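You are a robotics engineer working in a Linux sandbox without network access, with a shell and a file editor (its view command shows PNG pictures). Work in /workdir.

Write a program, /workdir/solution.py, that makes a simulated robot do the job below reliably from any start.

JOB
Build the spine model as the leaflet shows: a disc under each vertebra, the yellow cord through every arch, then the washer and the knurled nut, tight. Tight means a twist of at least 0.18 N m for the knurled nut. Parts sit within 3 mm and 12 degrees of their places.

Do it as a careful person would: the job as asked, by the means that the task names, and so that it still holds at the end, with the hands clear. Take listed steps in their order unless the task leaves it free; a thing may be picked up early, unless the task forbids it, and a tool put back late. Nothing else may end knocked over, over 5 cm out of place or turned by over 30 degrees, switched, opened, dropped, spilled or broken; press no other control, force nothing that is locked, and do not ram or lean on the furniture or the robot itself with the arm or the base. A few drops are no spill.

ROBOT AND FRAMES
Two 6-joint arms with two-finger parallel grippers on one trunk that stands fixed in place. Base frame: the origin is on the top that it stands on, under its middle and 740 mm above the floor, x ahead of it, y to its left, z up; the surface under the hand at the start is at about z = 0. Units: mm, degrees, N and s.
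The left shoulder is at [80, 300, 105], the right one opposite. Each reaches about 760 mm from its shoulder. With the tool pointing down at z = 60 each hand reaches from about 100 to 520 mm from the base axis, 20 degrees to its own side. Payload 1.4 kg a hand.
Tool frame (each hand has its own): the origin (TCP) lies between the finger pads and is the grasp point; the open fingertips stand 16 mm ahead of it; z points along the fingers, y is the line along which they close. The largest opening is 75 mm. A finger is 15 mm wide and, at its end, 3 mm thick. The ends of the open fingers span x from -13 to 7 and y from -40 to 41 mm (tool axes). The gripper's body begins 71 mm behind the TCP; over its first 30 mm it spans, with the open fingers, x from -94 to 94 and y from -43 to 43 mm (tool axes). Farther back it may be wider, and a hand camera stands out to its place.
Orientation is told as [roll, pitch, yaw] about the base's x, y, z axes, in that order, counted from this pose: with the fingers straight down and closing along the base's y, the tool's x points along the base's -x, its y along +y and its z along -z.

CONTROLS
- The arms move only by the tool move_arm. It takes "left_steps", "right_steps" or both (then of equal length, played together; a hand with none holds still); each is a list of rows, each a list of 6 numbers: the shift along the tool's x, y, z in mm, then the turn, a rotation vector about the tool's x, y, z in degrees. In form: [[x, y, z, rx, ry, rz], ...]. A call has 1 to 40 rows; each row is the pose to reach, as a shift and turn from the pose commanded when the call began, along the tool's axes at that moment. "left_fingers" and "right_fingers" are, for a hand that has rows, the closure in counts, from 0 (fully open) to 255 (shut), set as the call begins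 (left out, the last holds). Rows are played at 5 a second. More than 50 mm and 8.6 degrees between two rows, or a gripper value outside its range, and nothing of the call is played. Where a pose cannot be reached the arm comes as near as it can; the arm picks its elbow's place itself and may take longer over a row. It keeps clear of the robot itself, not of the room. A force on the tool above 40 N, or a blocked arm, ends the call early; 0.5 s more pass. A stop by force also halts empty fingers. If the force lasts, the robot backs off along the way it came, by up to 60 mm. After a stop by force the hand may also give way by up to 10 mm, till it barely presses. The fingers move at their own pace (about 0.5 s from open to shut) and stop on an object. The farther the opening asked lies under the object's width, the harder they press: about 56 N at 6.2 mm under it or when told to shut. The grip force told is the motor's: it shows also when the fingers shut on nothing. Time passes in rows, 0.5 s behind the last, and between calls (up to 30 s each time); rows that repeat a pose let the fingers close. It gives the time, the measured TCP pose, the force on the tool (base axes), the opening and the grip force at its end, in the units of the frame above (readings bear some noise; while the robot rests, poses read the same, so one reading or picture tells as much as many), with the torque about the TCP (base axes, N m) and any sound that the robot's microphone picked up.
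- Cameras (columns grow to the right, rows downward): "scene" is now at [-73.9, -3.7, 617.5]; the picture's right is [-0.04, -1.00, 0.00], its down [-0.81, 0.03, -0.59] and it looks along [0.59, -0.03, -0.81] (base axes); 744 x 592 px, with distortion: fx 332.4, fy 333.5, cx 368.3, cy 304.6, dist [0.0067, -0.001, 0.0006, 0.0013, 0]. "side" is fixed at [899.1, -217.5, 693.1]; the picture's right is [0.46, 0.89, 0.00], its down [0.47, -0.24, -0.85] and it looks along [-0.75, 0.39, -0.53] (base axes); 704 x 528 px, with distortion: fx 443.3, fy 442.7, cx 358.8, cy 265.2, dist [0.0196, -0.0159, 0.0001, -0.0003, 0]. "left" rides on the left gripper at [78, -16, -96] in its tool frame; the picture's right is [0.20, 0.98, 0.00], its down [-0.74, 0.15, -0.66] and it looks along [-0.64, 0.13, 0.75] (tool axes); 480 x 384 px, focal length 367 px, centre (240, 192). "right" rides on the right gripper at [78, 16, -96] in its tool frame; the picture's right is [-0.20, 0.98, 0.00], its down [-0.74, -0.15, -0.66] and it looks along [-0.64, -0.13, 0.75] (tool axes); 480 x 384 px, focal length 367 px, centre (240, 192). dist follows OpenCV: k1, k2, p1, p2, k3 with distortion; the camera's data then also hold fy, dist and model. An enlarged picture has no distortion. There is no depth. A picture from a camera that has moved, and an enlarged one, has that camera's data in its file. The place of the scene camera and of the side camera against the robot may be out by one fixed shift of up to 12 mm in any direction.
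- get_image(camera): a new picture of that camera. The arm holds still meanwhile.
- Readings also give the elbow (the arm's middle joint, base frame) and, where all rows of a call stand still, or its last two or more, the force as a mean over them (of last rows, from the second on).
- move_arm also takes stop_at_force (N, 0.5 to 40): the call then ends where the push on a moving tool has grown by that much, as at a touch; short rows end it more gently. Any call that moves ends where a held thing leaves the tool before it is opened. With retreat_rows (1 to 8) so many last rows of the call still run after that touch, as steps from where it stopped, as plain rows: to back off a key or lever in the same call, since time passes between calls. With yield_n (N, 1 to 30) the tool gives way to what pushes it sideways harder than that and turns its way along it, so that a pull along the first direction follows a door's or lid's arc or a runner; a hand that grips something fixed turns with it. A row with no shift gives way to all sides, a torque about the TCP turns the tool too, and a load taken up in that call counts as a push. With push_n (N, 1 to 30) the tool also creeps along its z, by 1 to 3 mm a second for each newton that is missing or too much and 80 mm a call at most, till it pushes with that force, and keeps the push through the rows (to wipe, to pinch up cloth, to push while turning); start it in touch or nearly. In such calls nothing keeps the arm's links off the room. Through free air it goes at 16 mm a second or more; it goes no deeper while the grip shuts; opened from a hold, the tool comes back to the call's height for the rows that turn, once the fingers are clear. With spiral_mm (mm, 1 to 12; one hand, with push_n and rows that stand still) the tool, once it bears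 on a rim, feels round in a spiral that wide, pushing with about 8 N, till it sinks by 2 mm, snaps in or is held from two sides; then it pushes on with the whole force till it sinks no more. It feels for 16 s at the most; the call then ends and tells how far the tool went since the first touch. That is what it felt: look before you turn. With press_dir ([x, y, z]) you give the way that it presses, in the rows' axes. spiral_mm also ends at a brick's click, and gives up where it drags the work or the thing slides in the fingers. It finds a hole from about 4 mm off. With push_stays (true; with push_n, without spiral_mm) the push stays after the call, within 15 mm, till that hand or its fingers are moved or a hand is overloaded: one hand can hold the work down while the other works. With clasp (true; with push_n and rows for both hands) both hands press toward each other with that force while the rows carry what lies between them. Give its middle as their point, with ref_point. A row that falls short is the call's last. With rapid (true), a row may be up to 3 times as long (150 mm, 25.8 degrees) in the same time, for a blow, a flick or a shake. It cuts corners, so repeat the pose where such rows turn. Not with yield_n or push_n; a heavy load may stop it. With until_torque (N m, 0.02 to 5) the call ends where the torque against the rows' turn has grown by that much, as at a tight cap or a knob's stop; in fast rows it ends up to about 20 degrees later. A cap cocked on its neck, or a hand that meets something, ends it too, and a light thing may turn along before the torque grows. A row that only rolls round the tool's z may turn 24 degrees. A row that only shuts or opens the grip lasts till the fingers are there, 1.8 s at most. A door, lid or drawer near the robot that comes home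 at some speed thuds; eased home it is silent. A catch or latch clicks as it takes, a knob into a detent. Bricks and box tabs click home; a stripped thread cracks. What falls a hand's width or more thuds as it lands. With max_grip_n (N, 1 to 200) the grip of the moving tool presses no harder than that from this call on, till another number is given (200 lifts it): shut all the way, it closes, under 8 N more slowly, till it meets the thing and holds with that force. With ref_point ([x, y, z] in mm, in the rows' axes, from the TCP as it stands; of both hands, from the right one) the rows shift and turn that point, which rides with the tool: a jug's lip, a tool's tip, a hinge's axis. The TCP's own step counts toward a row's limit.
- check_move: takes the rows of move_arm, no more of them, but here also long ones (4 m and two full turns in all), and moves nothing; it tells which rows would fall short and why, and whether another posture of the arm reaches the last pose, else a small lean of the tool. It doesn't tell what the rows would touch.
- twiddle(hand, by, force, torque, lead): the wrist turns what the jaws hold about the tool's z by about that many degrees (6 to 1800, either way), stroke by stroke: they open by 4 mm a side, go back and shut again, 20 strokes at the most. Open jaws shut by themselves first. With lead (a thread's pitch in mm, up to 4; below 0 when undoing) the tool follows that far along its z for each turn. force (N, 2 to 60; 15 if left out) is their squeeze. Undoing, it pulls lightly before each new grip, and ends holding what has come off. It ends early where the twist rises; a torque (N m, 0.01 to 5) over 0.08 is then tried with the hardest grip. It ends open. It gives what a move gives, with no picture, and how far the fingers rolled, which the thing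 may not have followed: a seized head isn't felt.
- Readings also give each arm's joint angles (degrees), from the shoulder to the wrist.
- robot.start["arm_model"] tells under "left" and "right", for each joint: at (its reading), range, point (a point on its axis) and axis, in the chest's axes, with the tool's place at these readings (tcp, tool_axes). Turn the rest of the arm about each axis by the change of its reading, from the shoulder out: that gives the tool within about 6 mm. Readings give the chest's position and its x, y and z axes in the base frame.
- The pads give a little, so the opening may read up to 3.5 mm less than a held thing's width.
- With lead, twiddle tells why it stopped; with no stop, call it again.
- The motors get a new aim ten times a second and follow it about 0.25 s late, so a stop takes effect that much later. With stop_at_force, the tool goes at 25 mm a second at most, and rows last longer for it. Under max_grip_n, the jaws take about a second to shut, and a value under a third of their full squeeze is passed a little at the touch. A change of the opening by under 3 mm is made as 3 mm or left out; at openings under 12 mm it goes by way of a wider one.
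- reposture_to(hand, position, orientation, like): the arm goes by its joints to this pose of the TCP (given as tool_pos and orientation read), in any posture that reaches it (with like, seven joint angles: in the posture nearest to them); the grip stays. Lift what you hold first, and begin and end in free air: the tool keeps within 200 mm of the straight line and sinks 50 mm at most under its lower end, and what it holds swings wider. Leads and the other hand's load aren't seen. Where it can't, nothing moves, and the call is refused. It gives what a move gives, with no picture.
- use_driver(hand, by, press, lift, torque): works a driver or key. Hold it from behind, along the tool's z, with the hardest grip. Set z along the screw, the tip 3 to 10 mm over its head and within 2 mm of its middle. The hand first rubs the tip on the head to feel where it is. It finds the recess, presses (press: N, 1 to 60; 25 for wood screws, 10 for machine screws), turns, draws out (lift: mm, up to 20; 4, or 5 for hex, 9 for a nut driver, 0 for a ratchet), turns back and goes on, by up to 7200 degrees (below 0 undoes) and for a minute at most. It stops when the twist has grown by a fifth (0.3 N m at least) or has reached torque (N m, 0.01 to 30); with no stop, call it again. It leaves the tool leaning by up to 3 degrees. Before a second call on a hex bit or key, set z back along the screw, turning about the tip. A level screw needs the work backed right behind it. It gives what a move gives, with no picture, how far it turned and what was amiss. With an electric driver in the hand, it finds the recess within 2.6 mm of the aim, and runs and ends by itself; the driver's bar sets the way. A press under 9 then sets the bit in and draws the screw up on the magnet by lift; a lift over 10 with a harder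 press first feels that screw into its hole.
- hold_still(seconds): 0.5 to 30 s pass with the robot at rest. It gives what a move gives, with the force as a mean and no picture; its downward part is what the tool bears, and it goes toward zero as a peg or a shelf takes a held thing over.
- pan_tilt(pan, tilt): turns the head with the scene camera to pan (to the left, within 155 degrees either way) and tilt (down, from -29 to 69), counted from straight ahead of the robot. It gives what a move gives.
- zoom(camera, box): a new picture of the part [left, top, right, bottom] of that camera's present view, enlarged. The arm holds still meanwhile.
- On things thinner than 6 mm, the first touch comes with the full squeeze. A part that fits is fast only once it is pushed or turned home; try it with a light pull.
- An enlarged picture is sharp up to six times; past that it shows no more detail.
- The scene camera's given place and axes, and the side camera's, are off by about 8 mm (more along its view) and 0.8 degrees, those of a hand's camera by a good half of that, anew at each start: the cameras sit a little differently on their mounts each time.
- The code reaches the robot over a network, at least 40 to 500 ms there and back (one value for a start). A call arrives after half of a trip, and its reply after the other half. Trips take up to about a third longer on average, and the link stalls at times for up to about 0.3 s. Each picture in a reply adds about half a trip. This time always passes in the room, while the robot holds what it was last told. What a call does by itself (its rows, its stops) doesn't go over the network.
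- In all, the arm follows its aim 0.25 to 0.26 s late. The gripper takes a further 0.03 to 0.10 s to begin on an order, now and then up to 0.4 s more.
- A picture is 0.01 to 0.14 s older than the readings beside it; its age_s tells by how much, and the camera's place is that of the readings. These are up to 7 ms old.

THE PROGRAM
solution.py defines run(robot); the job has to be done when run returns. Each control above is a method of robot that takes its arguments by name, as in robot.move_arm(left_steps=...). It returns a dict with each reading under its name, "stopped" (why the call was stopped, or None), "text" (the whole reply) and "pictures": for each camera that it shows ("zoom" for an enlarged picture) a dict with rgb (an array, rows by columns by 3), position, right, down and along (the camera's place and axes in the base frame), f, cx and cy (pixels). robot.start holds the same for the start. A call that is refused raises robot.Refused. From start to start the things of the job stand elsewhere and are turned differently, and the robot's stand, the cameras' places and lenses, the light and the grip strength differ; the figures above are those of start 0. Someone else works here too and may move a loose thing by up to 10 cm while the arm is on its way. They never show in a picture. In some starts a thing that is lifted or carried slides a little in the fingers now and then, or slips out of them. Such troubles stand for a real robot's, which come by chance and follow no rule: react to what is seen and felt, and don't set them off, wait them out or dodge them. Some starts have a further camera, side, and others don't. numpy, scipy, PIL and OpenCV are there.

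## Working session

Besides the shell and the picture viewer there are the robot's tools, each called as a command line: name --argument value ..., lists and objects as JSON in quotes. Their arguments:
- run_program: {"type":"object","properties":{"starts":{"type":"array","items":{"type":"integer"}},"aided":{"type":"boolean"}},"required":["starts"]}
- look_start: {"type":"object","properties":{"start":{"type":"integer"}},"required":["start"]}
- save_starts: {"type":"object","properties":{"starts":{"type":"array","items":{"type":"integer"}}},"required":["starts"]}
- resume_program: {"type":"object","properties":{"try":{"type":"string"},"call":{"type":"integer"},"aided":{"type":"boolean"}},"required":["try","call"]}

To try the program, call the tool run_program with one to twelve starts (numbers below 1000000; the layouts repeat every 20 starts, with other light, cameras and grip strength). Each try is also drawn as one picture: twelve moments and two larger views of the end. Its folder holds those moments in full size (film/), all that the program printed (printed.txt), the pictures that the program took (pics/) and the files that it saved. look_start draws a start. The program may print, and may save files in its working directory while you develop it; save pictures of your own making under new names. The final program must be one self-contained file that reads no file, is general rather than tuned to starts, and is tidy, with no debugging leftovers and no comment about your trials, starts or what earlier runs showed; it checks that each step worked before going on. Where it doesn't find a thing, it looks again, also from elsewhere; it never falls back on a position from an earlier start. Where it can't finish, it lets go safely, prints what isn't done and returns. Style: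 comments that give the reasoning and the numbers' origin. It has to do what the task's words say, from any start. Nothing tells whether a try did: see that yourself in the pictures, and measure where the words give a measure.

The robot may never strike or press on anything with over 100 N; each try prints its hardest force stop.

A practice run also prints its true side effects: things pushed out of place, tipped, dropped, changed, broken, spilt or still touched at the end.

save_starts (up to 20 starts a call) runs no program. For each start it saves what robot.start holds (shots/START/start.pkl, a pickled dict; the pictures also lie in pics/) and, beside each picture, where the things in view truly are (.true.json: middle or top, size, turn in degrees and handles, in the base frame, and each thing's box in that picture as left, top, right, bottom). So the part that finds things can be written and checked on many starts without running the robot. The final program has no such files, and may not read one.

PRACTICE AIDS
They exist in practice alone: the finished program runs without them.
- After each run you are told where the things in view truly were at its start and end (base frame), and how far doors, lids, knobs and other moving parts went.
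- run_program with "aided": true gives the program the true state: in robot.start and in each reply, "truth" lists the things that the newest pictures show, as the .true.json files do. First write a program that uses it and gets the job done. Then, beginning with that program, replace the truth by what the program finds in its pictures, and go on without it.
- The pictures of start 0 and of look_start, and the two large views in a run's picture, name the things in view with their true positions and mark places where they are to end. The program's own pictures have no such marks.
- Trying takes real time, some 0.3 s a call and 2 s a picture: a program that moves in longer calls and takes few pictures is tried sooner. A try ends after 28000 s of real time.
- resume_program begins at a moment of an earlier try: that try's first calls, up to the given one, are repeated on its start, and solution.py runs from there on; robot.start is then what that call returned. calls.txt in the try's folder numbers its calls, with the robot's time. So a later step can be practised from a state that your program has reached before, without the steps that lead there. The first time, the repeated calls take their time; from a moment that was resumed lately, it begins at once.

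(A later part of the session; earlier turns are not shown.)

```bash
cd /workdir; cat src/90_job.py
```

```text
# ----------------------------------------------------------------- the job

HOVER = 30.0            # a carried part arrives this far above the rod


class Builder(Handler):
    """Stacks the parts on the rod."""

    next_up = None          # the part that was last picked up to be threaded

    @property
    def seat(self):
        """The height above the mat at which the next part comes to rest."""
        return NUT_RESTS if len(self.stack) == len(ORDER) - 1 else SEAT + sum(part.kind.height for part in self.stack)

    def on_rod(self, height):
        return self.stand @ rigid(height * UP)

    def lowest(self, arm, kind, grip):
        """How far down the rod this grip can take a part, and the joints' least room on the way."""
        heights = np.r_[ROD_TOP + HOVER, np.arange(ROD_TOP, self.seat, -6), self.seat]
        postures, room = arm.ik(np.array([self.on_rod(height) @ grip for height in heights]))
        things = self.things(arm, [self.other(arm), *self.stack])
        gaps = clearance(arm, postures, things, gripped_width(kind, grip))
        count = np.argmax(np.r_[(room < 4) | (gaps < 3), True])
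        return (heights[count - 1], room[:count].min()) if count else (np.inf, -1)

    def threading_grips(self, arm, kind):
        """The grips with which this arm can thread a part, in the stand's frame, the best first."""
        grips = [grip for grip in grips_for(kind, THREADING_TILTS) if kind is NUT or kind is WASHER or askew(grip) < 45]
        room = arm.ik(np.array([self.on_rod(ROD_TOP) @ grip for grip in grips]))[1]
        rated = []
        for grip in np.array(grips)[room > 8]:
            height, room = self.lowest(arm, kind, grip)
            # The rod meets the palm 110 mm above the fingertips; the first parts slide the rest.
            if height <= max(self.seat, ROD_TOP - 80):
                rated.append((min(room, 20) - height / 2 - 0.4 * askew(grip) * (kind in VERTEBRAE), grip))
        return [grip for _, grip in sorted(rated, key=lambda pair: -pair[0])]

    def fetch(self, kind):
        """Pick up a part of this kind ready for threading, or else lay it where that can be done."""
        self.next_up = None
        if not any(part.kind is kind for part in self.loose):
            self.search(kind)
        parts = [part for part in self.loose if part.kind is kind]
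        if not parts:
            raise Trouble(f'no {kind.name} is to be seen')
        wanted = {arm: self.threading_grips(arm, kind) for arm in self.arms}
        if kind not in VERTEBRAE:
            # A round part may be taken from any side.
            wanted = {arm: grips_for(kind, THREADING_TILTS) if grips else [] for arm, grips in wanted.items()}
        options = [(rating - 0.15 * k * (kind in VERTEBRAE) + 5 * grips[k][2, 2] - np.linalg.norm(part.place - arm.points[0]) / 100
                    - 0.01 * abs(wrap(heading(part.pose @ grips[k]) - bearing(part.place - arm.points[0]))),
                    arm, part, grips[k])
                   for arm, grips in wanted.items() for part in parts
                   for k, rating in enumerate(self.rate_grips(arm, part, part.pose, grips)) if rating > 1]
        if options:
            rating, arm, part, grip = max(options, key=lambda option: option[0])
            log('fetch', kind.name, arm.name, rating, part.place, 'az', heading(grip), 'above', grip[2, 3])
            self.next_up = part
            self.pick(arm, part, grip)
        elif not self.stage(parts, wanted):
            # Next best is to get it into the open, or else the parts that lie nearest to it.
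            others = sorted(self.loose, key=lambda part: np.linalg.norm(part.place - parts[0].place))[1:4]
            if not any(self.shift(part, leeway) for part in parts + others for leeway in (LEEWAY, LEEWAY / 2)):
                raise Trouble(f'no hand can get at the {kind.name}')

    def shift(self, part, leeway):
        """Set a part aside by its freest grip; tells whether there was one."""
        grips = grips_for(part.kind, ALL_TILTS)
        options = [(rating - 0.1 * askew(grip) * (part.kind in VERTEBRAE) - grip[2, 0], arm, grip) for arm in self.arms
                   for rating, grip in zip(self.rate_grips(arm, part, part.pose, grips, leeway), grips) if rating > 0]
        if options:
            _, arm, grip = max(options, key=lambda option: option[0])
            log('shift', part.kind.name, arm.name, leeway)
            self.pick(arm, part, grip, leeway)
            self.set_aside(arm)
        return bool(options)

    def stage(self, parts, wanted):
        """Move one of the parts to a place and turn in which a wanted grip is free; tells whether it could."""
        grips = grips_for(parts[0].kind, ALL_TILTS)
        options = [(self.rate_grips(arm, part, part.pose, grips), arm, part) for arm in self.arms for part in parts]
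        for here, arm, part in sorted(options, key=lambda option: -option[0].max()):
            usable = [grip for grip, rating in zip(grips, here) if rating > max(0, here.max() - 6)]
            for taker in (arm, self.other(arm)) if usable else ():
                best = wanted[taker][:4] if part.kind in VERTEBRAE else wanted[taker][::2]
                swings = (0, 25, -25, 50, -50) if part.kind in VERTEBRAE else (0, 60, -60, 120, -120, 180)
                for pose in self.free_poses(taker, part, part.place, [swing - heading(grip) for swing in swings for grip in best[:1]]):
                    if self.rate_grips(taker, part, pose, best).max() < 8:
                        continue
                    there = self.rate_grips(arm, part, pose, usable)
                    if there.max() > 3:
                        merit = np.minimum(there, self.rate_grips(arm, part, part.pose, usable)) - 99 * (there <= 3)
                        grip = usable[np.argmax(merit - [0.2 * askew(g) * (part.kind in VERTEBRAE) for g in usable])]
                        log('stage', part.kind.name, arm.name, part.place, part.yaw, '->', pose[:3, 3], bearing(pose[:3, 0]), 'grip', grip[:3, 2], askew(grip))
                        self.pick(arm, part, grip)
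                        self.put_down(arm, pose)
                        return True
        return False

    def watch(self, arm):
        """Bring the other hand's camera to where it sees the rod's top across this hand."""
        other, grip = self.other(arm), np.linalg.inv(arm.load[1])
        azimuth = heading(self.stand @ grip)
        wishes = [(distance, 45 + dip, azimuth + arm.side * apart, dip) for apart in (90, 100, 80, 112, 68, 125)
                  for distance in (275, 255, 235) for dip in (0, 8, 15)]
        lowered = arm.ik(self.on_rod(ROD_TOP) @ grip)[0]
        for posture in self.vantages(other, self.on_rod(ROD_TOP)[:3, 3], wishes, 12):
            if arms_apart(other, posture[None], arm, lowered)[0] > 10:
                return self.go(other, posture)
        raise Trouble('the free hand finds no view of the rod')

    def look_across(self, arm):
        half = 0.6 * arm.load[0].kind.shape.high[0] + 34
        return self.eyes[self.other(arm)].look(self.on_rod(ROD_TOP + 5)[:3, 3], half)

    def sight_held(self, view, part, reach, across, backdrop=None):
        """A held part as a view shows it, the view's level cross axis, and how far along it hole and rod are apart.

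        Part and rod are in one picture, so errors of the camera's own place cancel.
        """
        screens = self.screens([ROD, CORD, *self.stack])
        bare = np.clip(self.seat + 3, ROD_TOP - 36, ROD_TOP - 14)
        patch, outline = rod_patch(view, self.stand[:3, 3], bare, ROD_TOP - 3, 12, 5.0, screens)
        score, shift = locate_rod(patch, outline, 12)
        show('rod', patch, outline, shift, score)
        if score < 0.35:
            raise Trouble('the rod is not where it was')
        # The cameras disagree by some mm; the stand's place is kept near their mean.
        self.move_stand(rigid((score > 0.55) * shift[0] / 4 * patch.axes[0]))
        expected = part.with_top(part.top + bool(backdrop) * shift[0] * patch.axes[0])
        rough = Sighting(view, expected, reach, 2.0, screens, backdrop)
        # The black nut's lean cannot be told against the black fingers, and its bore forgives 7 degrees.
        axes = np.eye(3)[:0 if part.kind is NUT else 2 + (part.kind in VERTEBRAE)]
        if rough.score < 0.5 and across > 0.5 and len(axes):
            # Seen nearly edge-on, a lean toward the camera looks like one away from it,
            # so only a turn within the picture is tried.
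            orient([rough], [unit(patch.axes[2] * [1, 1, 0]), *axes[2:]], (5, 2))
        show('rough', rough)
        if rough.score < 0.25:
            raise Trouble(f'the {part.kind.name} does not sit right in the fingers')
        fine = Sighting(view, rough.part, (min(across, 1), 1), 4.0, screens).sharpen(across, axes, 3, across)
        show('fine', fine)
        log('seen', view.camera.name, rough.score, fine.part.place - part.place, turn_of(fine.part.pose @ np.linalg.inv(part.pose)), 'rod', score, shift[0])
        cross_axis = unit(np.cross(patch.point(shift) - patch.eye, UP))
        return fine.part, cross_axis, cross_axis @ (fine.part.place - patch.point(shift))

    def sight_side(self, arm, backdrop, reach):
        """As sight_held, by the other hand, which sees how the part has slid and tipped between the jaws."""
        part = Part(arm.load[0].kind, arm.pose @ arm.load[1])
        seen, side_on, ahead = self.sight_held(self.look_across(arm), part, reach, 1.0, backdrop)
        jaws, along = arm.pose[:3, 1], np.cross(arm.pose[:3, 1], UP)
        place = part.place + along * (ahead - side_on @ (part.place - self.stand[:3, 3])) / (side_on @ along)
        # The two arms disagree on heights by up to 4 mm, and the jaws hold the part midway.
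        higher = seen.place[2] - part.place[2]
        place += (higher - np.clip(higher, -4, 4)) * UP + (arm.pose[:3, 3] - place) @ jaws * jaws
        seen.pose = moved(seen.pose, place - seen.place)
        arm.load = arm.load[0], np.linalg.inv(arm.pose) @ seen.pose
        return seen, side_on, ahead

    def sight_hole(self, arm, backdrop):
        """Note how the part sits in the fingers, and give how far its hole stands beside the rod."""
        kind = arm.load[0].kind
        seen, side_on, ahead = self.sight_side(arm, backdrop, (7, 6))
        # The fingertips hide a small part's sides from their own camera, but they hold it midway.
        across = 1.0 if kind in VERTEBRAE else 0.3
        view = self.eyes[arm].look(seen.place - 8 * UP, 0.4 * kind.shape.high[0] + 30)
        own, head_on, aside = self.sight_held(view, seen, (2.5 * across, kind.height / 4 + 2), across)
        # Each camera is believed on the lean that it sees as a turn of its picture.
        differ, sights = turn_of(seen.pose @ np.linalg.inv(own.pose)), np.cross([side_on, head_on], UP)
        turn = np.linalg.solve([*sights, UP], [sights[0] @ differ, 0, differ[2] / 2])
        arm.load = arm.load[0], np.linalg.inv(arm.pose) @ turned(own.pose, turn, own.place)
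        return np.linalg.solve([side_on, head_on, UP], [ahead, aside, 0])

    def line_up(self, arm):
        """Bring the held part just over the rod; gives the tool's pose that sets it on the tip."""
        kind, held = arm.load[0].kind, arm.load[1]
        if kind not in VERTEBRAE:
            # A round part's own x axis is free, so it is renamed to suit the best grip.
            swing = heading(np.linalg.inv(held)) - heading(self.threading_grips(arm, kind)[0])
            arm.load = arm.load[0], held @ rigid(turn=swing * UP)
        hover = self.on_rod(ROD_TOP + HOVER) @ np.linalg.inv(arm.load[1])
        # The room behind the rod is full of look-alikes, so it is first pictured with the part held high.
        self.go(arm, arm.ik(hand_pose(hover[:3, 3] + 35 * UP, 55, heading(hover)))[0])
        self.watch(arm)
        checkpoint(self)
        backdrop = self.look_across(arm)
        arm.slide(hover)
        # On its way the part may have slid by most of its height.
        self.sight_side(arm, backdrop, (16, 0.75 * kind.height + 5))
        arm.slide(moved(hover, (self.on_rod(ROD_TOP + 14) - hover @ arm.load[1])[:3, 3]))
        for count, gap in enumerate((9, 6, 5, 4, 4, 4, 4)):
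            beside = self.sight_hole(arm, backdrop)
            now = arm.pose @ arm.load[1]
            turn = turn_of(self.stand @ np.linalg.inv(now)) * [1, 1, kind in VERTEBRAE]
            # The holes leave 0.75 mm and 3 degrees of play, and the rod's end is chamfered.
            goal = turned(arm.pose, turn * (np.linalg.norm(turn) > (2 if count else 1)), now[:3, 3])
            goal = moved(goal, (MAT_TOP + ROD_TOP - now[2, 3]) * UP - beside)
            log('beside', beside, turn, now[2, 3] - MAT_TOP - ROD_TOP)
            if count and np.linalg.norm(beside) < 0.4 + 0.1 * count and np.linalg.norm(turn) < 3:
                return goal
            arm.slide(moved(goal, gap * UP))
        raise Trouble(f'the {kind.name} does not come over the rod')

    def thread(self, arm):
        """Lower the held part down the rod and let go of it."""
        kind = arm.load[0].kind
        on_tip = self.line_up(arm)
        checkpoint(self)
        end = min(self.lowest(arm, kind, np.linalg.inv(arm.load[1]))[0], max(self.seat, ROD_TOP - 60))
        try:
            # The rod enters first, then the cord; each is checked before the part goes further.
            for height in sorted({max(end, h) for h in (ROD_TOP - 14, CORD_TOP - 25, end)}, reverse=True):
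                goal = moved(on_tip, (height - ROD_TOP - 2 * (height == self.seat)) * UP)
                self.make_way(arm, arm.line(goal), 3)
                arm.slide(goal, 25 if height > CORD_TOP - 30 else 60, trim=False)
                log('lower', height, arm.pose[:3, 3] - goal[:3, 3], arm.reading('force'))
                if arm.pose[2, 3] - goal[2, 3] > 8:
                    raise Trouble(f'the {kind.name} catches on its way down')
        except Trouble:
            arm.slide(moved(on_tip, HOVER * UP), trim=False)
            raise
        self.settle(arm)

    def settle(self, arm):
        """Let go of a part over the rod; it counts as stacked once it is seen on its seat."""
        part = self.let_go(arm)
        part.pose = self.on_rod(self.seat)
        self.stack.append(part)
        if not self.seen_seated(arm, part):
            self.stack.pop()
            self.review()
            if sum(other.kind is part.kind for other in self.loose + self.stack) == ORDER.count(part.kind):
                raise Trouble(f'the {part.kind.name} has fallen beside the rod')
            # It lies nowhere else, so it is on the rod; the next part's height will tell the rest.
            log('UNSURE', part.kind.name)
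            part.pose = self.on_rod(self.seat)
            self.stack.append(part)

    def sight_stacked(self, view, part, reach):
        return Sighting(view, part, reach, 3.0, self.screens([ROD, PEDESTAL, *self.stack])).sharpen(1, [UP])

    def seen_seated(self, arm, part):
        """Whether the part shows at its seat's height, from one of up to three sides."""
        azimuth = heading(arm.pose)
        for swings in ((15, 5), (35, 45), (-10, -25)):
            wishes = [(distance, tilt, azimuth - arm.side * swing, 5) for swing in swings
                      for distance in (210, 240, 180) for tilt in (42, 32, 22, 52)]
            for posture in self.vantages(arm, part.top, wishes, 12, [self.other(arm)])[:1]:
                self.go(arm, posture)
                sighting = self.sight_stacked(self.eyes[arm].look(part.top, 55), part, 7)
                show('seated', sighting)
                log('seated', part.kind.name, sighting.score, sighting.part.place - part.place, turn_of(sighting.part.pose @ np.linalg.inv(part.pose)))
                # The arm sags a little up here, so heights read about 2 mm too high.
                if sighting.score > 0.4 and abs(sighting.part.place[2] - part.place[2] - 2) < 4.5:
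                    return True
        return False

    def add(self, kind):
        """Get a part of this kind from wherever it lies onto the stack."""
        for _ in range(4):
            for arm in self.arms:
                if arm.load and arm.load[0] is self.next_up:
                    return self.thread(arm)
                if arm.load:
                    self.set_aside(arm)
            self.fetch(kind)
        raise Trouble(f'the {kind.name} does not come to lie within reach')
```

```bash
cd /workdir; cat src/92_nut.py src/95_run.py
```

```text
# ----------------------------------------------------------------- the nut

# The arms cannot stand a hand upright over the rod, so a leaning hand swings round it;
# this lean leaves the joints the longest swing.
TURNING_TILT = 71.0
TURNING_WIDTH = 46.0
TIGHT = 0.18
STEADYING = 12.0        # so much on its base keeps the stand from turning up to twice TIGHT


class Finisher(Builder):
    """Runs the nut down and tightens it."""

    def at_nut(self, arm, azimuths):
        """Postures, and their room, with the fingers' lower edges on the nut's knurled rim."""
        rim = self.stack[-1].place + 6 * UP
        return arm.ik(np.array([hand_pose(rim, TURNING_TILT, azimuth) @ rigid((-FINGER_EDGE, 0, -6))
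                                for azimuth in azimuths]))

    def swing(self, arm, but=()):
        """The azimuths of the longest free stroke, clockwise."""
        azimuths = bearing(self.stand[:3, 3] - arm.points[0]) + np.arange(80, -81, -4)
        postures, room = self.at_nut(arm, azimuths)
        gaps = clearance(arm, postures, self.things(arm, [ROD, CORD, *self.stack[-3:], *but]), TURNING_WIDTH)
        runs, count = ndimage.label((room > 6) & (gaps > 6))
        return max((azimuths[runs == run + 1] for run in range(count)), key=len, default=azimuths[:0])

    def steadying_pose(self, arm):
        """Where this hand can bear on the base and be least in the way of the other's strokes."""
        other = self.other(arm)
        base = self.stand @ rigid((BASE_BEHIND, 0, BASE_TOP))
        spots = [apply(base @ rigid(turn=yaw * UP), [BASE_HALF - 16, across, 0])
                 for yaw in (0, 90, 180, 270) for across in (-35, -12, 12, 35)]
        poses = np.array([rigid(spot) @ grip_pose(tilt, bearing(spot - arm.points[0]) + swing, 0)
                          for spot in spots for tilt in (48, 38) for swing in (-45, -30, -15, 0, 15, 30, 45)])
        postures, room = arm.ik(poses)
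        gaps = clearance(arm, postures, self.things(arm, [PEDESTAL, other]), 14)
        # Lifted by 12 mm, the fingertips' own gap to the base no longer hides that to the pedestal.
        gaps = np.minimum(gaps, clearance(arm, postures, [(PEDESTAL, moved(self.stand, -12 * UP))], 14))
        usable = (np.minimum(room, arm.ik(np.array([drawn_back(pose, STAND_OFF) for pose in poses]))[1]) > 7) & (gaps > 7)
        if not usable.any():
            raise Trouble('no hand can steady the stand')
        strokes = self.at_nut(other, self.swing(other, [arm])[::2])[0]
        free = [np.clip(arms_apart(other, strokes, arm, posture), 0, 12).sum() for posture in postures[usable]]
        return poses[usable][np.argmax(free + gaps[usable])]

    def steady(self, arm):
        """Hold the stand down; by its own weight alone it would turn along with the nut."""
        goal = self.steadying_pose(arm)
        arm.open_to(14)
        self.go(arm, arm.ik(drawn_back(goal, STAND_OFF))[0])
        arm.slide(moved(goal, 28 * UP))
        arm.slide(moved(goal, 11 * UP))
        before = self.felt(arm, 'force')
        arm.slide(moved(goal, -4 * UP), 20, trim=False)
        arm.press(moved(goal, (arm.pose[2, 3] - goal[2, 3]) * UP), STEADYING)
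        log('steady', arm.name, goal[:3, 3], goal[:3, 2], arm.pose[:3, 3] - goal[:3, 3], before, arm.reading('force'))
        if self.felt(arm, 'force') - before < STEADYING / 3:
            raise Trouble('the hand does not bear on the base')

    def felt(self, arm, what):
        """The upright part of the force or torque; under a hard grip single readings chatter."""
        return np.mean([self.link.call('hold_still', seconds=0.5)[f'{arm.name}_{what}'][2] for _ in range(4)])

    def sight_nut(self, arm):
        """Note where this hand's camera sees the nut; gives its gap to the washer, if both show."""
        washer, nut = self.stack[-2:]
        view = self.eyes[arm].look(nut.place, 30)
        seen = self.sight_stacked(view, nut, (4, 6))
        show('nut', seen)
        if seen.score < 0.45:
            return None
        shift, nut.pose = seen.part.place - nut.place, seen.part.pose
        under = self.sight_stacked(view, washer.with_top(nut.place - 3 * UP), (1, 5))
        show('washer', under)
        log('nut', seen.score, shift, 'washer', under.score, nut.place[2] - under.part.top[2])
        return nut.place[2] - under.part.top[2] if under.score > 0.35 else None

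    def spin(self, arm, azimuths):
        """A quick stroke with a light grip, which slips on a seated nut; tells whether it ran freely."""
        arm.fingers(255, 6, max_grip_n=12)
        try:
            arm.follow(self.at_nut(arm, azimuths)[0], 190, trim=False, until_torque=0.25)
        except Trouble:
            return False
        return True

    def tighten(self, arm, azimuths, wanted):
        """A stroke with the hardest grip, in small steps until the twist is as wanted; gives the most felt."""
        # Coming clockwise with open fingers shows what the joints' friction adds to the reading.
        arm.follow(self.at_nut(arm, azimuths[:3])[0], trim=False)
        friction = self.felt(arm, 'torque')
        arm.fingers(255, 7, max_grip_n=200)
        twists = [0.0]
        # The twist grows by about 0.03 N m a step.
        for azimuth in np.arange(azimuths[2] - 6, azimuths[-1], -6):
            arm.play(self.at_nut(arm, azimuth + np.array([4, 2, 0]))[0], trim=False)
            twists.append(self.felt(arm, 'torque') - friction)
            if np.mean(twists[-2:]) > wanted:
                break
        log('tighten', friction, np.array(twists), arm.width, arm.reading('grasp_force'))
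        return np.convolve(twists, [0.5, 0.5]).max()

    def turn_nut(self, arm):
        azimuths = self.swing(arm)
        log('swing', arm.name, azimuths[:1], azimuths[-1:])
        if len(azimuths) < 10:
            raise Trouble('there is no room to turn the nut')
        middle = arm.fk(self.at_nut(arm, [azimuths.mean()])[0][0])
        arm.open_to(TURNING_WIDTH)
        arm.follow(find_way(arm, arm.ik(drawn_back(middle, 40))[0], self.things(arm)))
        arm.slide(middle)

        def swing_to(azimuth):
            now = azimuth + wrap(heading(arm.pose) - azimuth)
            arm.follow(self.at_nut(arm, np.linspace(now, azimuth, 25))[0], 190)

        gaps = []
        for azimuth in (azimuths.mean(), azimuths[-1], azimuths[0]):
            swing_to(azimuth)
            gaps.append(self.sight_nut(arm))
        gaps = [gap for gap in gaps if gap is not None]
        to_go = 360 / PITCH * (np.median(gaps) if gaps else self.stack[-1].place[2] - self.stack[-2].top[2])
        # The twist is aimed half as high again as asked; a weaker grip that slips first settles for less.
        wanted, free = 1.5 * TIGHT, True
        for _ in range(int((to_go + 900) / np.ptp(azimuths)) + 5):
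            swing_to(azimuths[0])
            if free and to_go > 0:
                twist, free = 0, self.spin(arm, azimuths)
            else:
                twist = self.tighten(arm, azimuths, wanted)
                free = twist < TIGHT * 2 / 3
            turn, width = wrap(azimuths[0] - heading(arm.pose)), arm.width
            log('stroke', to_go, turn, width, free, twist)
            arm.open_to(TURNING_WIDTH)
            if abs(width - 2 * NUT.radius + 1.5) > 4:
                raise Trouble('the fingers did not close on the nut')
            if twist > wanted:
                swing_to(azimuths.mean())
                if (self.sight_nut(arm) or 0) > 2.5:
                    raise Trouble('the nut binds above the washer')
                return
            if twist > TIGHT * 2 / 3:
                wanted = max(wanted - 0.03, 1.15 * TIGHT)
            self.stack[-1].pose = moved(self.stack[-1].pose, -np.clip(to_go, 0, turn) / 360 * PITCH * UP)
            to_go -= turn
        raise Trouble('the nut does not get tight')

    def screw_down(self):
        """One hand steadies the stand while the other turns the nut."""
        arm = max(self.arms, key=lambda arm: len(self.swing(arm, [self.other(arm)])))
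        try:
            self.steady(self.other(arm))
            checkpoint(self)
            self.turn_nut(arm)
        finally:
            arm.open_to(TURNING_WIDTH)
            for hand in (arm, self.other(arm)):
                if np.linalg.norm((hand.pose - self.stand)[:2, 3]) < 90:
                    hand.slide(drawn_back(moved(hand.pose, 10 * UP), 30), trim=False)


# --------------------------------------------------------- the whole job

class Job(Finisher):
    """Takes the steps in order, and after a setback looks at everything anew and tries again."""

    def persist(self, step, tries):
        holds = []
        for left in reversed(range(tries)):
            checkpoint(self)
            try:
                if holds:
                    self.recover(holds)
                return step()
            except Trouble as trouble:
                log('TROUBLE', trouble)
                if not left:
                    raise
                holds.append([arm for arm in self.arms if arm.load])

    def recover(self, holds):
        """Find out how things stand; holds lists the arms that had a load at each setback so far."""
        for arm in holds[-1]:
            if not self.holds(arm):
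                if np.linalg.norm((arm.pose - self.stand)[:2, 3]) < 25:
                    self.settle(arm)
                arm.load = None
            elif sum(arm in then for then in holds) % 2:
                return
            else:
                # A hold that has failed twice is given up for a new one.
                self.set_aside(arm)
        self.review()

    def prepare(self):
        try:
            self.get_ready()
        except Trouble:
            self.get_ready()

    def build(self):
        for count, kind in enumerate(ORDER):
            self.persist(lambda: len(self.stack) > count or self.add(kind), 8)
        self.persist(self.screw_down, 4)

    def withdraw(self):
        """Lay down what is still held, and take both hands clear."""
        for arm in self.arms:
            with suppress(Trouble):
                if arm.load:
                    self.set_aside(arm)
            with suppress(Trouble):
                self.go(arm, self.rest(arm))


def run(robot):
    job = Job(robot)
    try:
        job.prepare()
        job.build()
    except Trouble as trouble:
        log('GAVE UP', trouble)
        missing = [kind.name for kind in ORDER[len(job.stack):]]
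        print(f'Not done: {trouble}. Still to go on: {", ".join(missing) or "nothing"}; the nut is not tight.')
    if job.stand is not None:
        job.withdraw()
```

```bash
cd /workdir; cat src/80_hands.py
```

```text
# ------------------------------------------------------- picking parts up

# The arms reach the rod's top only with the fingers leaning by 40 degrees or more, and
# past 48 the hand's camera comes too near the mat while they pick.
THREADING_TILTS, ALL_TILTS = (45, 41), (-25, -12, 0, 15, 30, 45)
SQUEEZE = 25.0          # firm enough for parts of a few dozen grams
LEEWAY = 14.0           # the fingers open this much wider than the part
STAND_OFF = 50.0        # from here the hand still passes over a lying vertebra


def grip_pose(tilt, azimuth, above=0.5):
    """The tool in a part's frame: fingertips beside the hole, this far above the underside."""
    pose = hand_pose(0 * UP, tilt, azimuth)
    lowest = apply(pose, FINGERTIP + [FINGER_EDGE, 0, 16])[:, 2].min()
    # An upright finger meets the part with the middle of its end, a leaning one with its corner.
    touching = apply(pose, [FINGER_EDGE - np.interp(tilt, [-25, 0, 45], [10, 5.5, 0.7]), 0, 15.4])
    return moved(pose, [-touching[0], -touching[1], above - lowest])


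def gripped_width(kind, grip):
    return 2 * np.linalg.norm(kind.half_axes * grip[:2, 1])


def askew(grip):
    """By how many degrees the jaws are turned from a vertebra's widest span."""
    return abs(wrap(2 * heading(grip))) / 2


def grips_for(kind, tilts):
    """Grips that suit a part. A vertebra's body is oval, and its processes leave little room."""
    if kind not in VERTEBRAE:
        return [grip_pose(tilt, azimuth, 5.0 if kind is NUT else 0.3) for tilt in tilts for azimuth in range(0, 360, 10)]
    grips = []
    for tilt in tilts:
        for azimuth in np.add.outer([0, 180], np.arange(-30, 31, 5)).flat:
            for above in (0.5, 5, 9):
                grip = grip_pose(tilt, azimuth, above)
                balls = np.vstack([hand_balls(1, gripped_width(kind, grip) + more) for more in (4, LEEWAY)])
                if (kind.shape.distance(apply(grip, balls[:, :3])) - balls[:, 3]).min() > 1.9:
                    grips.append(grip)
                    break
    return grips


def drawn_back(pose, distance):
    """The tool on its way to or from a grip, on which the part stays in its camera's view."""
    return moved(pose, distance * unit(0.5 * UP - pose[:3, 2]))


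class Handler(Bench):
    """Picks up and puts down loose parts."""

    def __init__(self, robot):
        super().__init__(robot)
        self.failed = []                # arm and tool pose of each grip that did not work

    def rate_grips(self, arm, part, pose, grips, leeway=LEEWAY):
        """How well each grip can be made on the part in this pose, up to 10; below zero it cannot.

        With less leeway for the fingers, the hand may also come closer to other things.
        """
        rating = np.full(len(grips), -1.0)
        if not grips:
            return rating
        backs = (0, 20, STAND_OFF)
        postures, room = arm.ik(np.array([drawn_back(pose @ grip, back) for grip in grips for back in backs]))
        room = room.reshape(-1, len(backs)).min(axis=1) - 3
        postures = postures[np.repeat(room > 0, len(backs))]
        if len(postures):
            width = 2 * part.kind.radius + leeway
            gaps = clearance(arm, postures, self.things(arm, [part, self.other(arm)]), width, floor=-99) + 10 - leeway
            # Only the slim fingertips may brush the mat or the table.
            centres, radii = arm_balls(arm, postures, width)
            ground = MAT_TOP * (inside_mat(self.mat, centres) > -radii) + np.where(radii > 5, 6, -2.5)
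            gaps[(centres[..., 2] - radii < ground).any(axis=1)] = -1
            rating[room > 0] = np.minimum(np.minimum(gaps.reshape(-1, len(backs)).min(axis=1), room[room > 0]), 10)
        # Stretched out, the arm sags and follows badly, so that is a last resort.
        rating = np.minimum(rating, max(0.5, (575 - np.linalg.norm(pose[:3, 3] - arm.points[0])) / 3))
        for pose_then in (pose_then for arm_then, pose_then in self.failed if arm_then is arm):
            differ = np.linalg.inv(pose_then) @ pose @ np.array(grips)
            rating[(np.linalg.norm(differ[:, :3, 3], axis=1) < 12) & (np.linalg.norm(turn_of(differ), axis=1) < 18)] = -1
        return rating

    def look_at(self, arm, part, reach):
        """Measure a lying part with this hand's camera, and note where it is."""
        view = self.eyes[arm].look(part.top, part.kind.shape.high[1] + reach + 8)
        sighting = Sighting(view, part, reach, 1.5, self.screens([part]))
        if part.kind in VERTEBRAE:
            orient([sighting], [UP], (6, 3))
        show(part.kind.name, sighting)
        if not sighting.convinces(0.45):
            self.loose.remove(part)
            raise Trouble(f'the {part.kind.name} is not where it was')
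        sighting = Sighting(view, sighting.part, 1.5, 4.0, self.screens([part]))
        sighting.sharpen(5, np.eye(3) if part.slope > 5 else [UP])
        show(part.kind.name, sighting)
        log('look', part.kind.name, sighting.score, sighting.part.place, sighting.part.place - part.place, wrap(sighting.part.yaw - part.yaw), sighting.part.slope)
        part.pose = sighting.part.pose

    def pick(self, arm, part, grip, leeway=LEEWAY):
        width = gripped_width(part.kind, grip)
        arm.open_to(width + leeway)
        self.go(arm, arm.ik(drawn_back(part.pose @ grip, STAND_OFF))[0])
        self.look_at(arm, part, 12)
        goal = part.pose @ grip
        self.failed.append((arm, goal))
        arm.slide(drawn_back(goal, 24))
        arm.slide(drawn_back(goal, 8))
        # The fingertips may now touch the mat, so the rest is not used for trimming.
        arm.slide(goal, trim=False)
        log('arrived', arm.pose[:3, 3] - goal[:3, 3])
        if arm.pose[2, 3] - goal[2, 3] > 0.7:
            arm.slide(moved(goal, (goal[2, 3] - arm.pose[2, 3]) * UP), trim=False)
        arm.fingers(255, 7, max_grip_n=SQUEEZE)
        log('gripped', arm.width, width, arm.reading('grasp_force'), arm.pose[:3, 3] - goal[:3, 3])
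        # The pads and a disc's rubber give by up to 4 mm.
        if not -6 < arm.width - width < 3:
            arm.open_to(width + leeway)
            arm.slide(drawn_back(goal, STAND_OFF))
            raise Trouble(f'the fingers did not close on the {part.kind.name}')
        self.failed.pop()
        held = np.linalg.inv(arm.pose) @ part.pose
        held[1, 3] = 0                  # the jaws centre it
        self.loose.remove(part)
        arm.load = part, held
        arm.slide(drawn_back(arm.pose, STAND_OFF))

    @staticmethod
    def holds(arm):
        """Whether the load is still between the fingers."""
        arm.fingers(255, 5)
        return arm.width > min(arm.load[0].kind.half_axes)

    def let_go(self, arm):
        """Open the fingers and draw them back; gives the part."""
        part, held = arm.load
        part.pose, arm.load = arm.pose @ held, None
        arm.open_to(gripped_width(part.kind, np.linalg.inv(held)) + LEEWAY - 3)
        arm.slide(drawn_back(arm.pose, STAND_OFF))
        return part

    def put_down(self, arm, pose):
        goal = pose @ np.linalg.inv(arm.load[1])
        self.go(arm, arm.ik(drawn_back(goal, STAND_OFF))[0])
        arm.slide(moved(goal, 32 * UP))
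        arm.slide(moved(goal, 7 * UP))
        arm.slide(moved(goal, -2 * UP), 30, trim=False)
        self.loose.append(self.let_go(arm))
        self.loose[-1].pose = rigid([*self.loose[-1].place[:2], pose[2, 3]], self.loose[-1].yaw * UP)

    def set_aside(self, arm):
        """Lay the held part on a new place, as near as may be to the open middle of this arm's side."""
        part, grip = arm.load[0], np.linalg.inv(arm.load[1])
        yaws = [swing - heading(grip) for swing in (0, 30, -30)]
        for pose in self.free_poses(arm, part, apply(self.mat, [0, 165 * arm.side, 0]), yaws):
            # It may have slid up in the fingers, and then drops the last few mm.
            if np.linalg.norm(pose[:3, 3] - part.place) > 40 and self.rate_grips(arm, part, moved(pose, 8 * UP), [grip])[0] > 5:
                return self.put_down(arm, pose)
        self.put_down(arm, part.pose)

    def free_poses(self, arm, part, near, yaws):
        """Poses on the mat where the part can lie clear of all else, the nearest first.

        The yaws are counted from the direction in which the arm reaches out to the place.
        """
        spots = apply(self.mat, [(x, y, 0) for x in range(-120, 121, 30) for y in range(-240, 241, 30)])
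        spots = sorted([np.r_[near[:2], MAT_TOP], *spots], key=lambda spot: np.linalg.norm(spot - near))
        balls, things = part.kind.shape.balls, self.things(arm, [part, self.other(arm)])
        for spot in spots:
            for yaw in yaws:
                pose = rigid(spot, (bearing(spot - arm.points[0]) + yaw) * UP)
                centres = apply(pose, balls[:, :3])
                if inside_mat(self.mat, spot) > 28 and all(
                        (shape.distance(apply(np.linalg.inv(at), centres)) - balls[:, 3]).min() > 10 for shape, at in things):
                    yield pose
```

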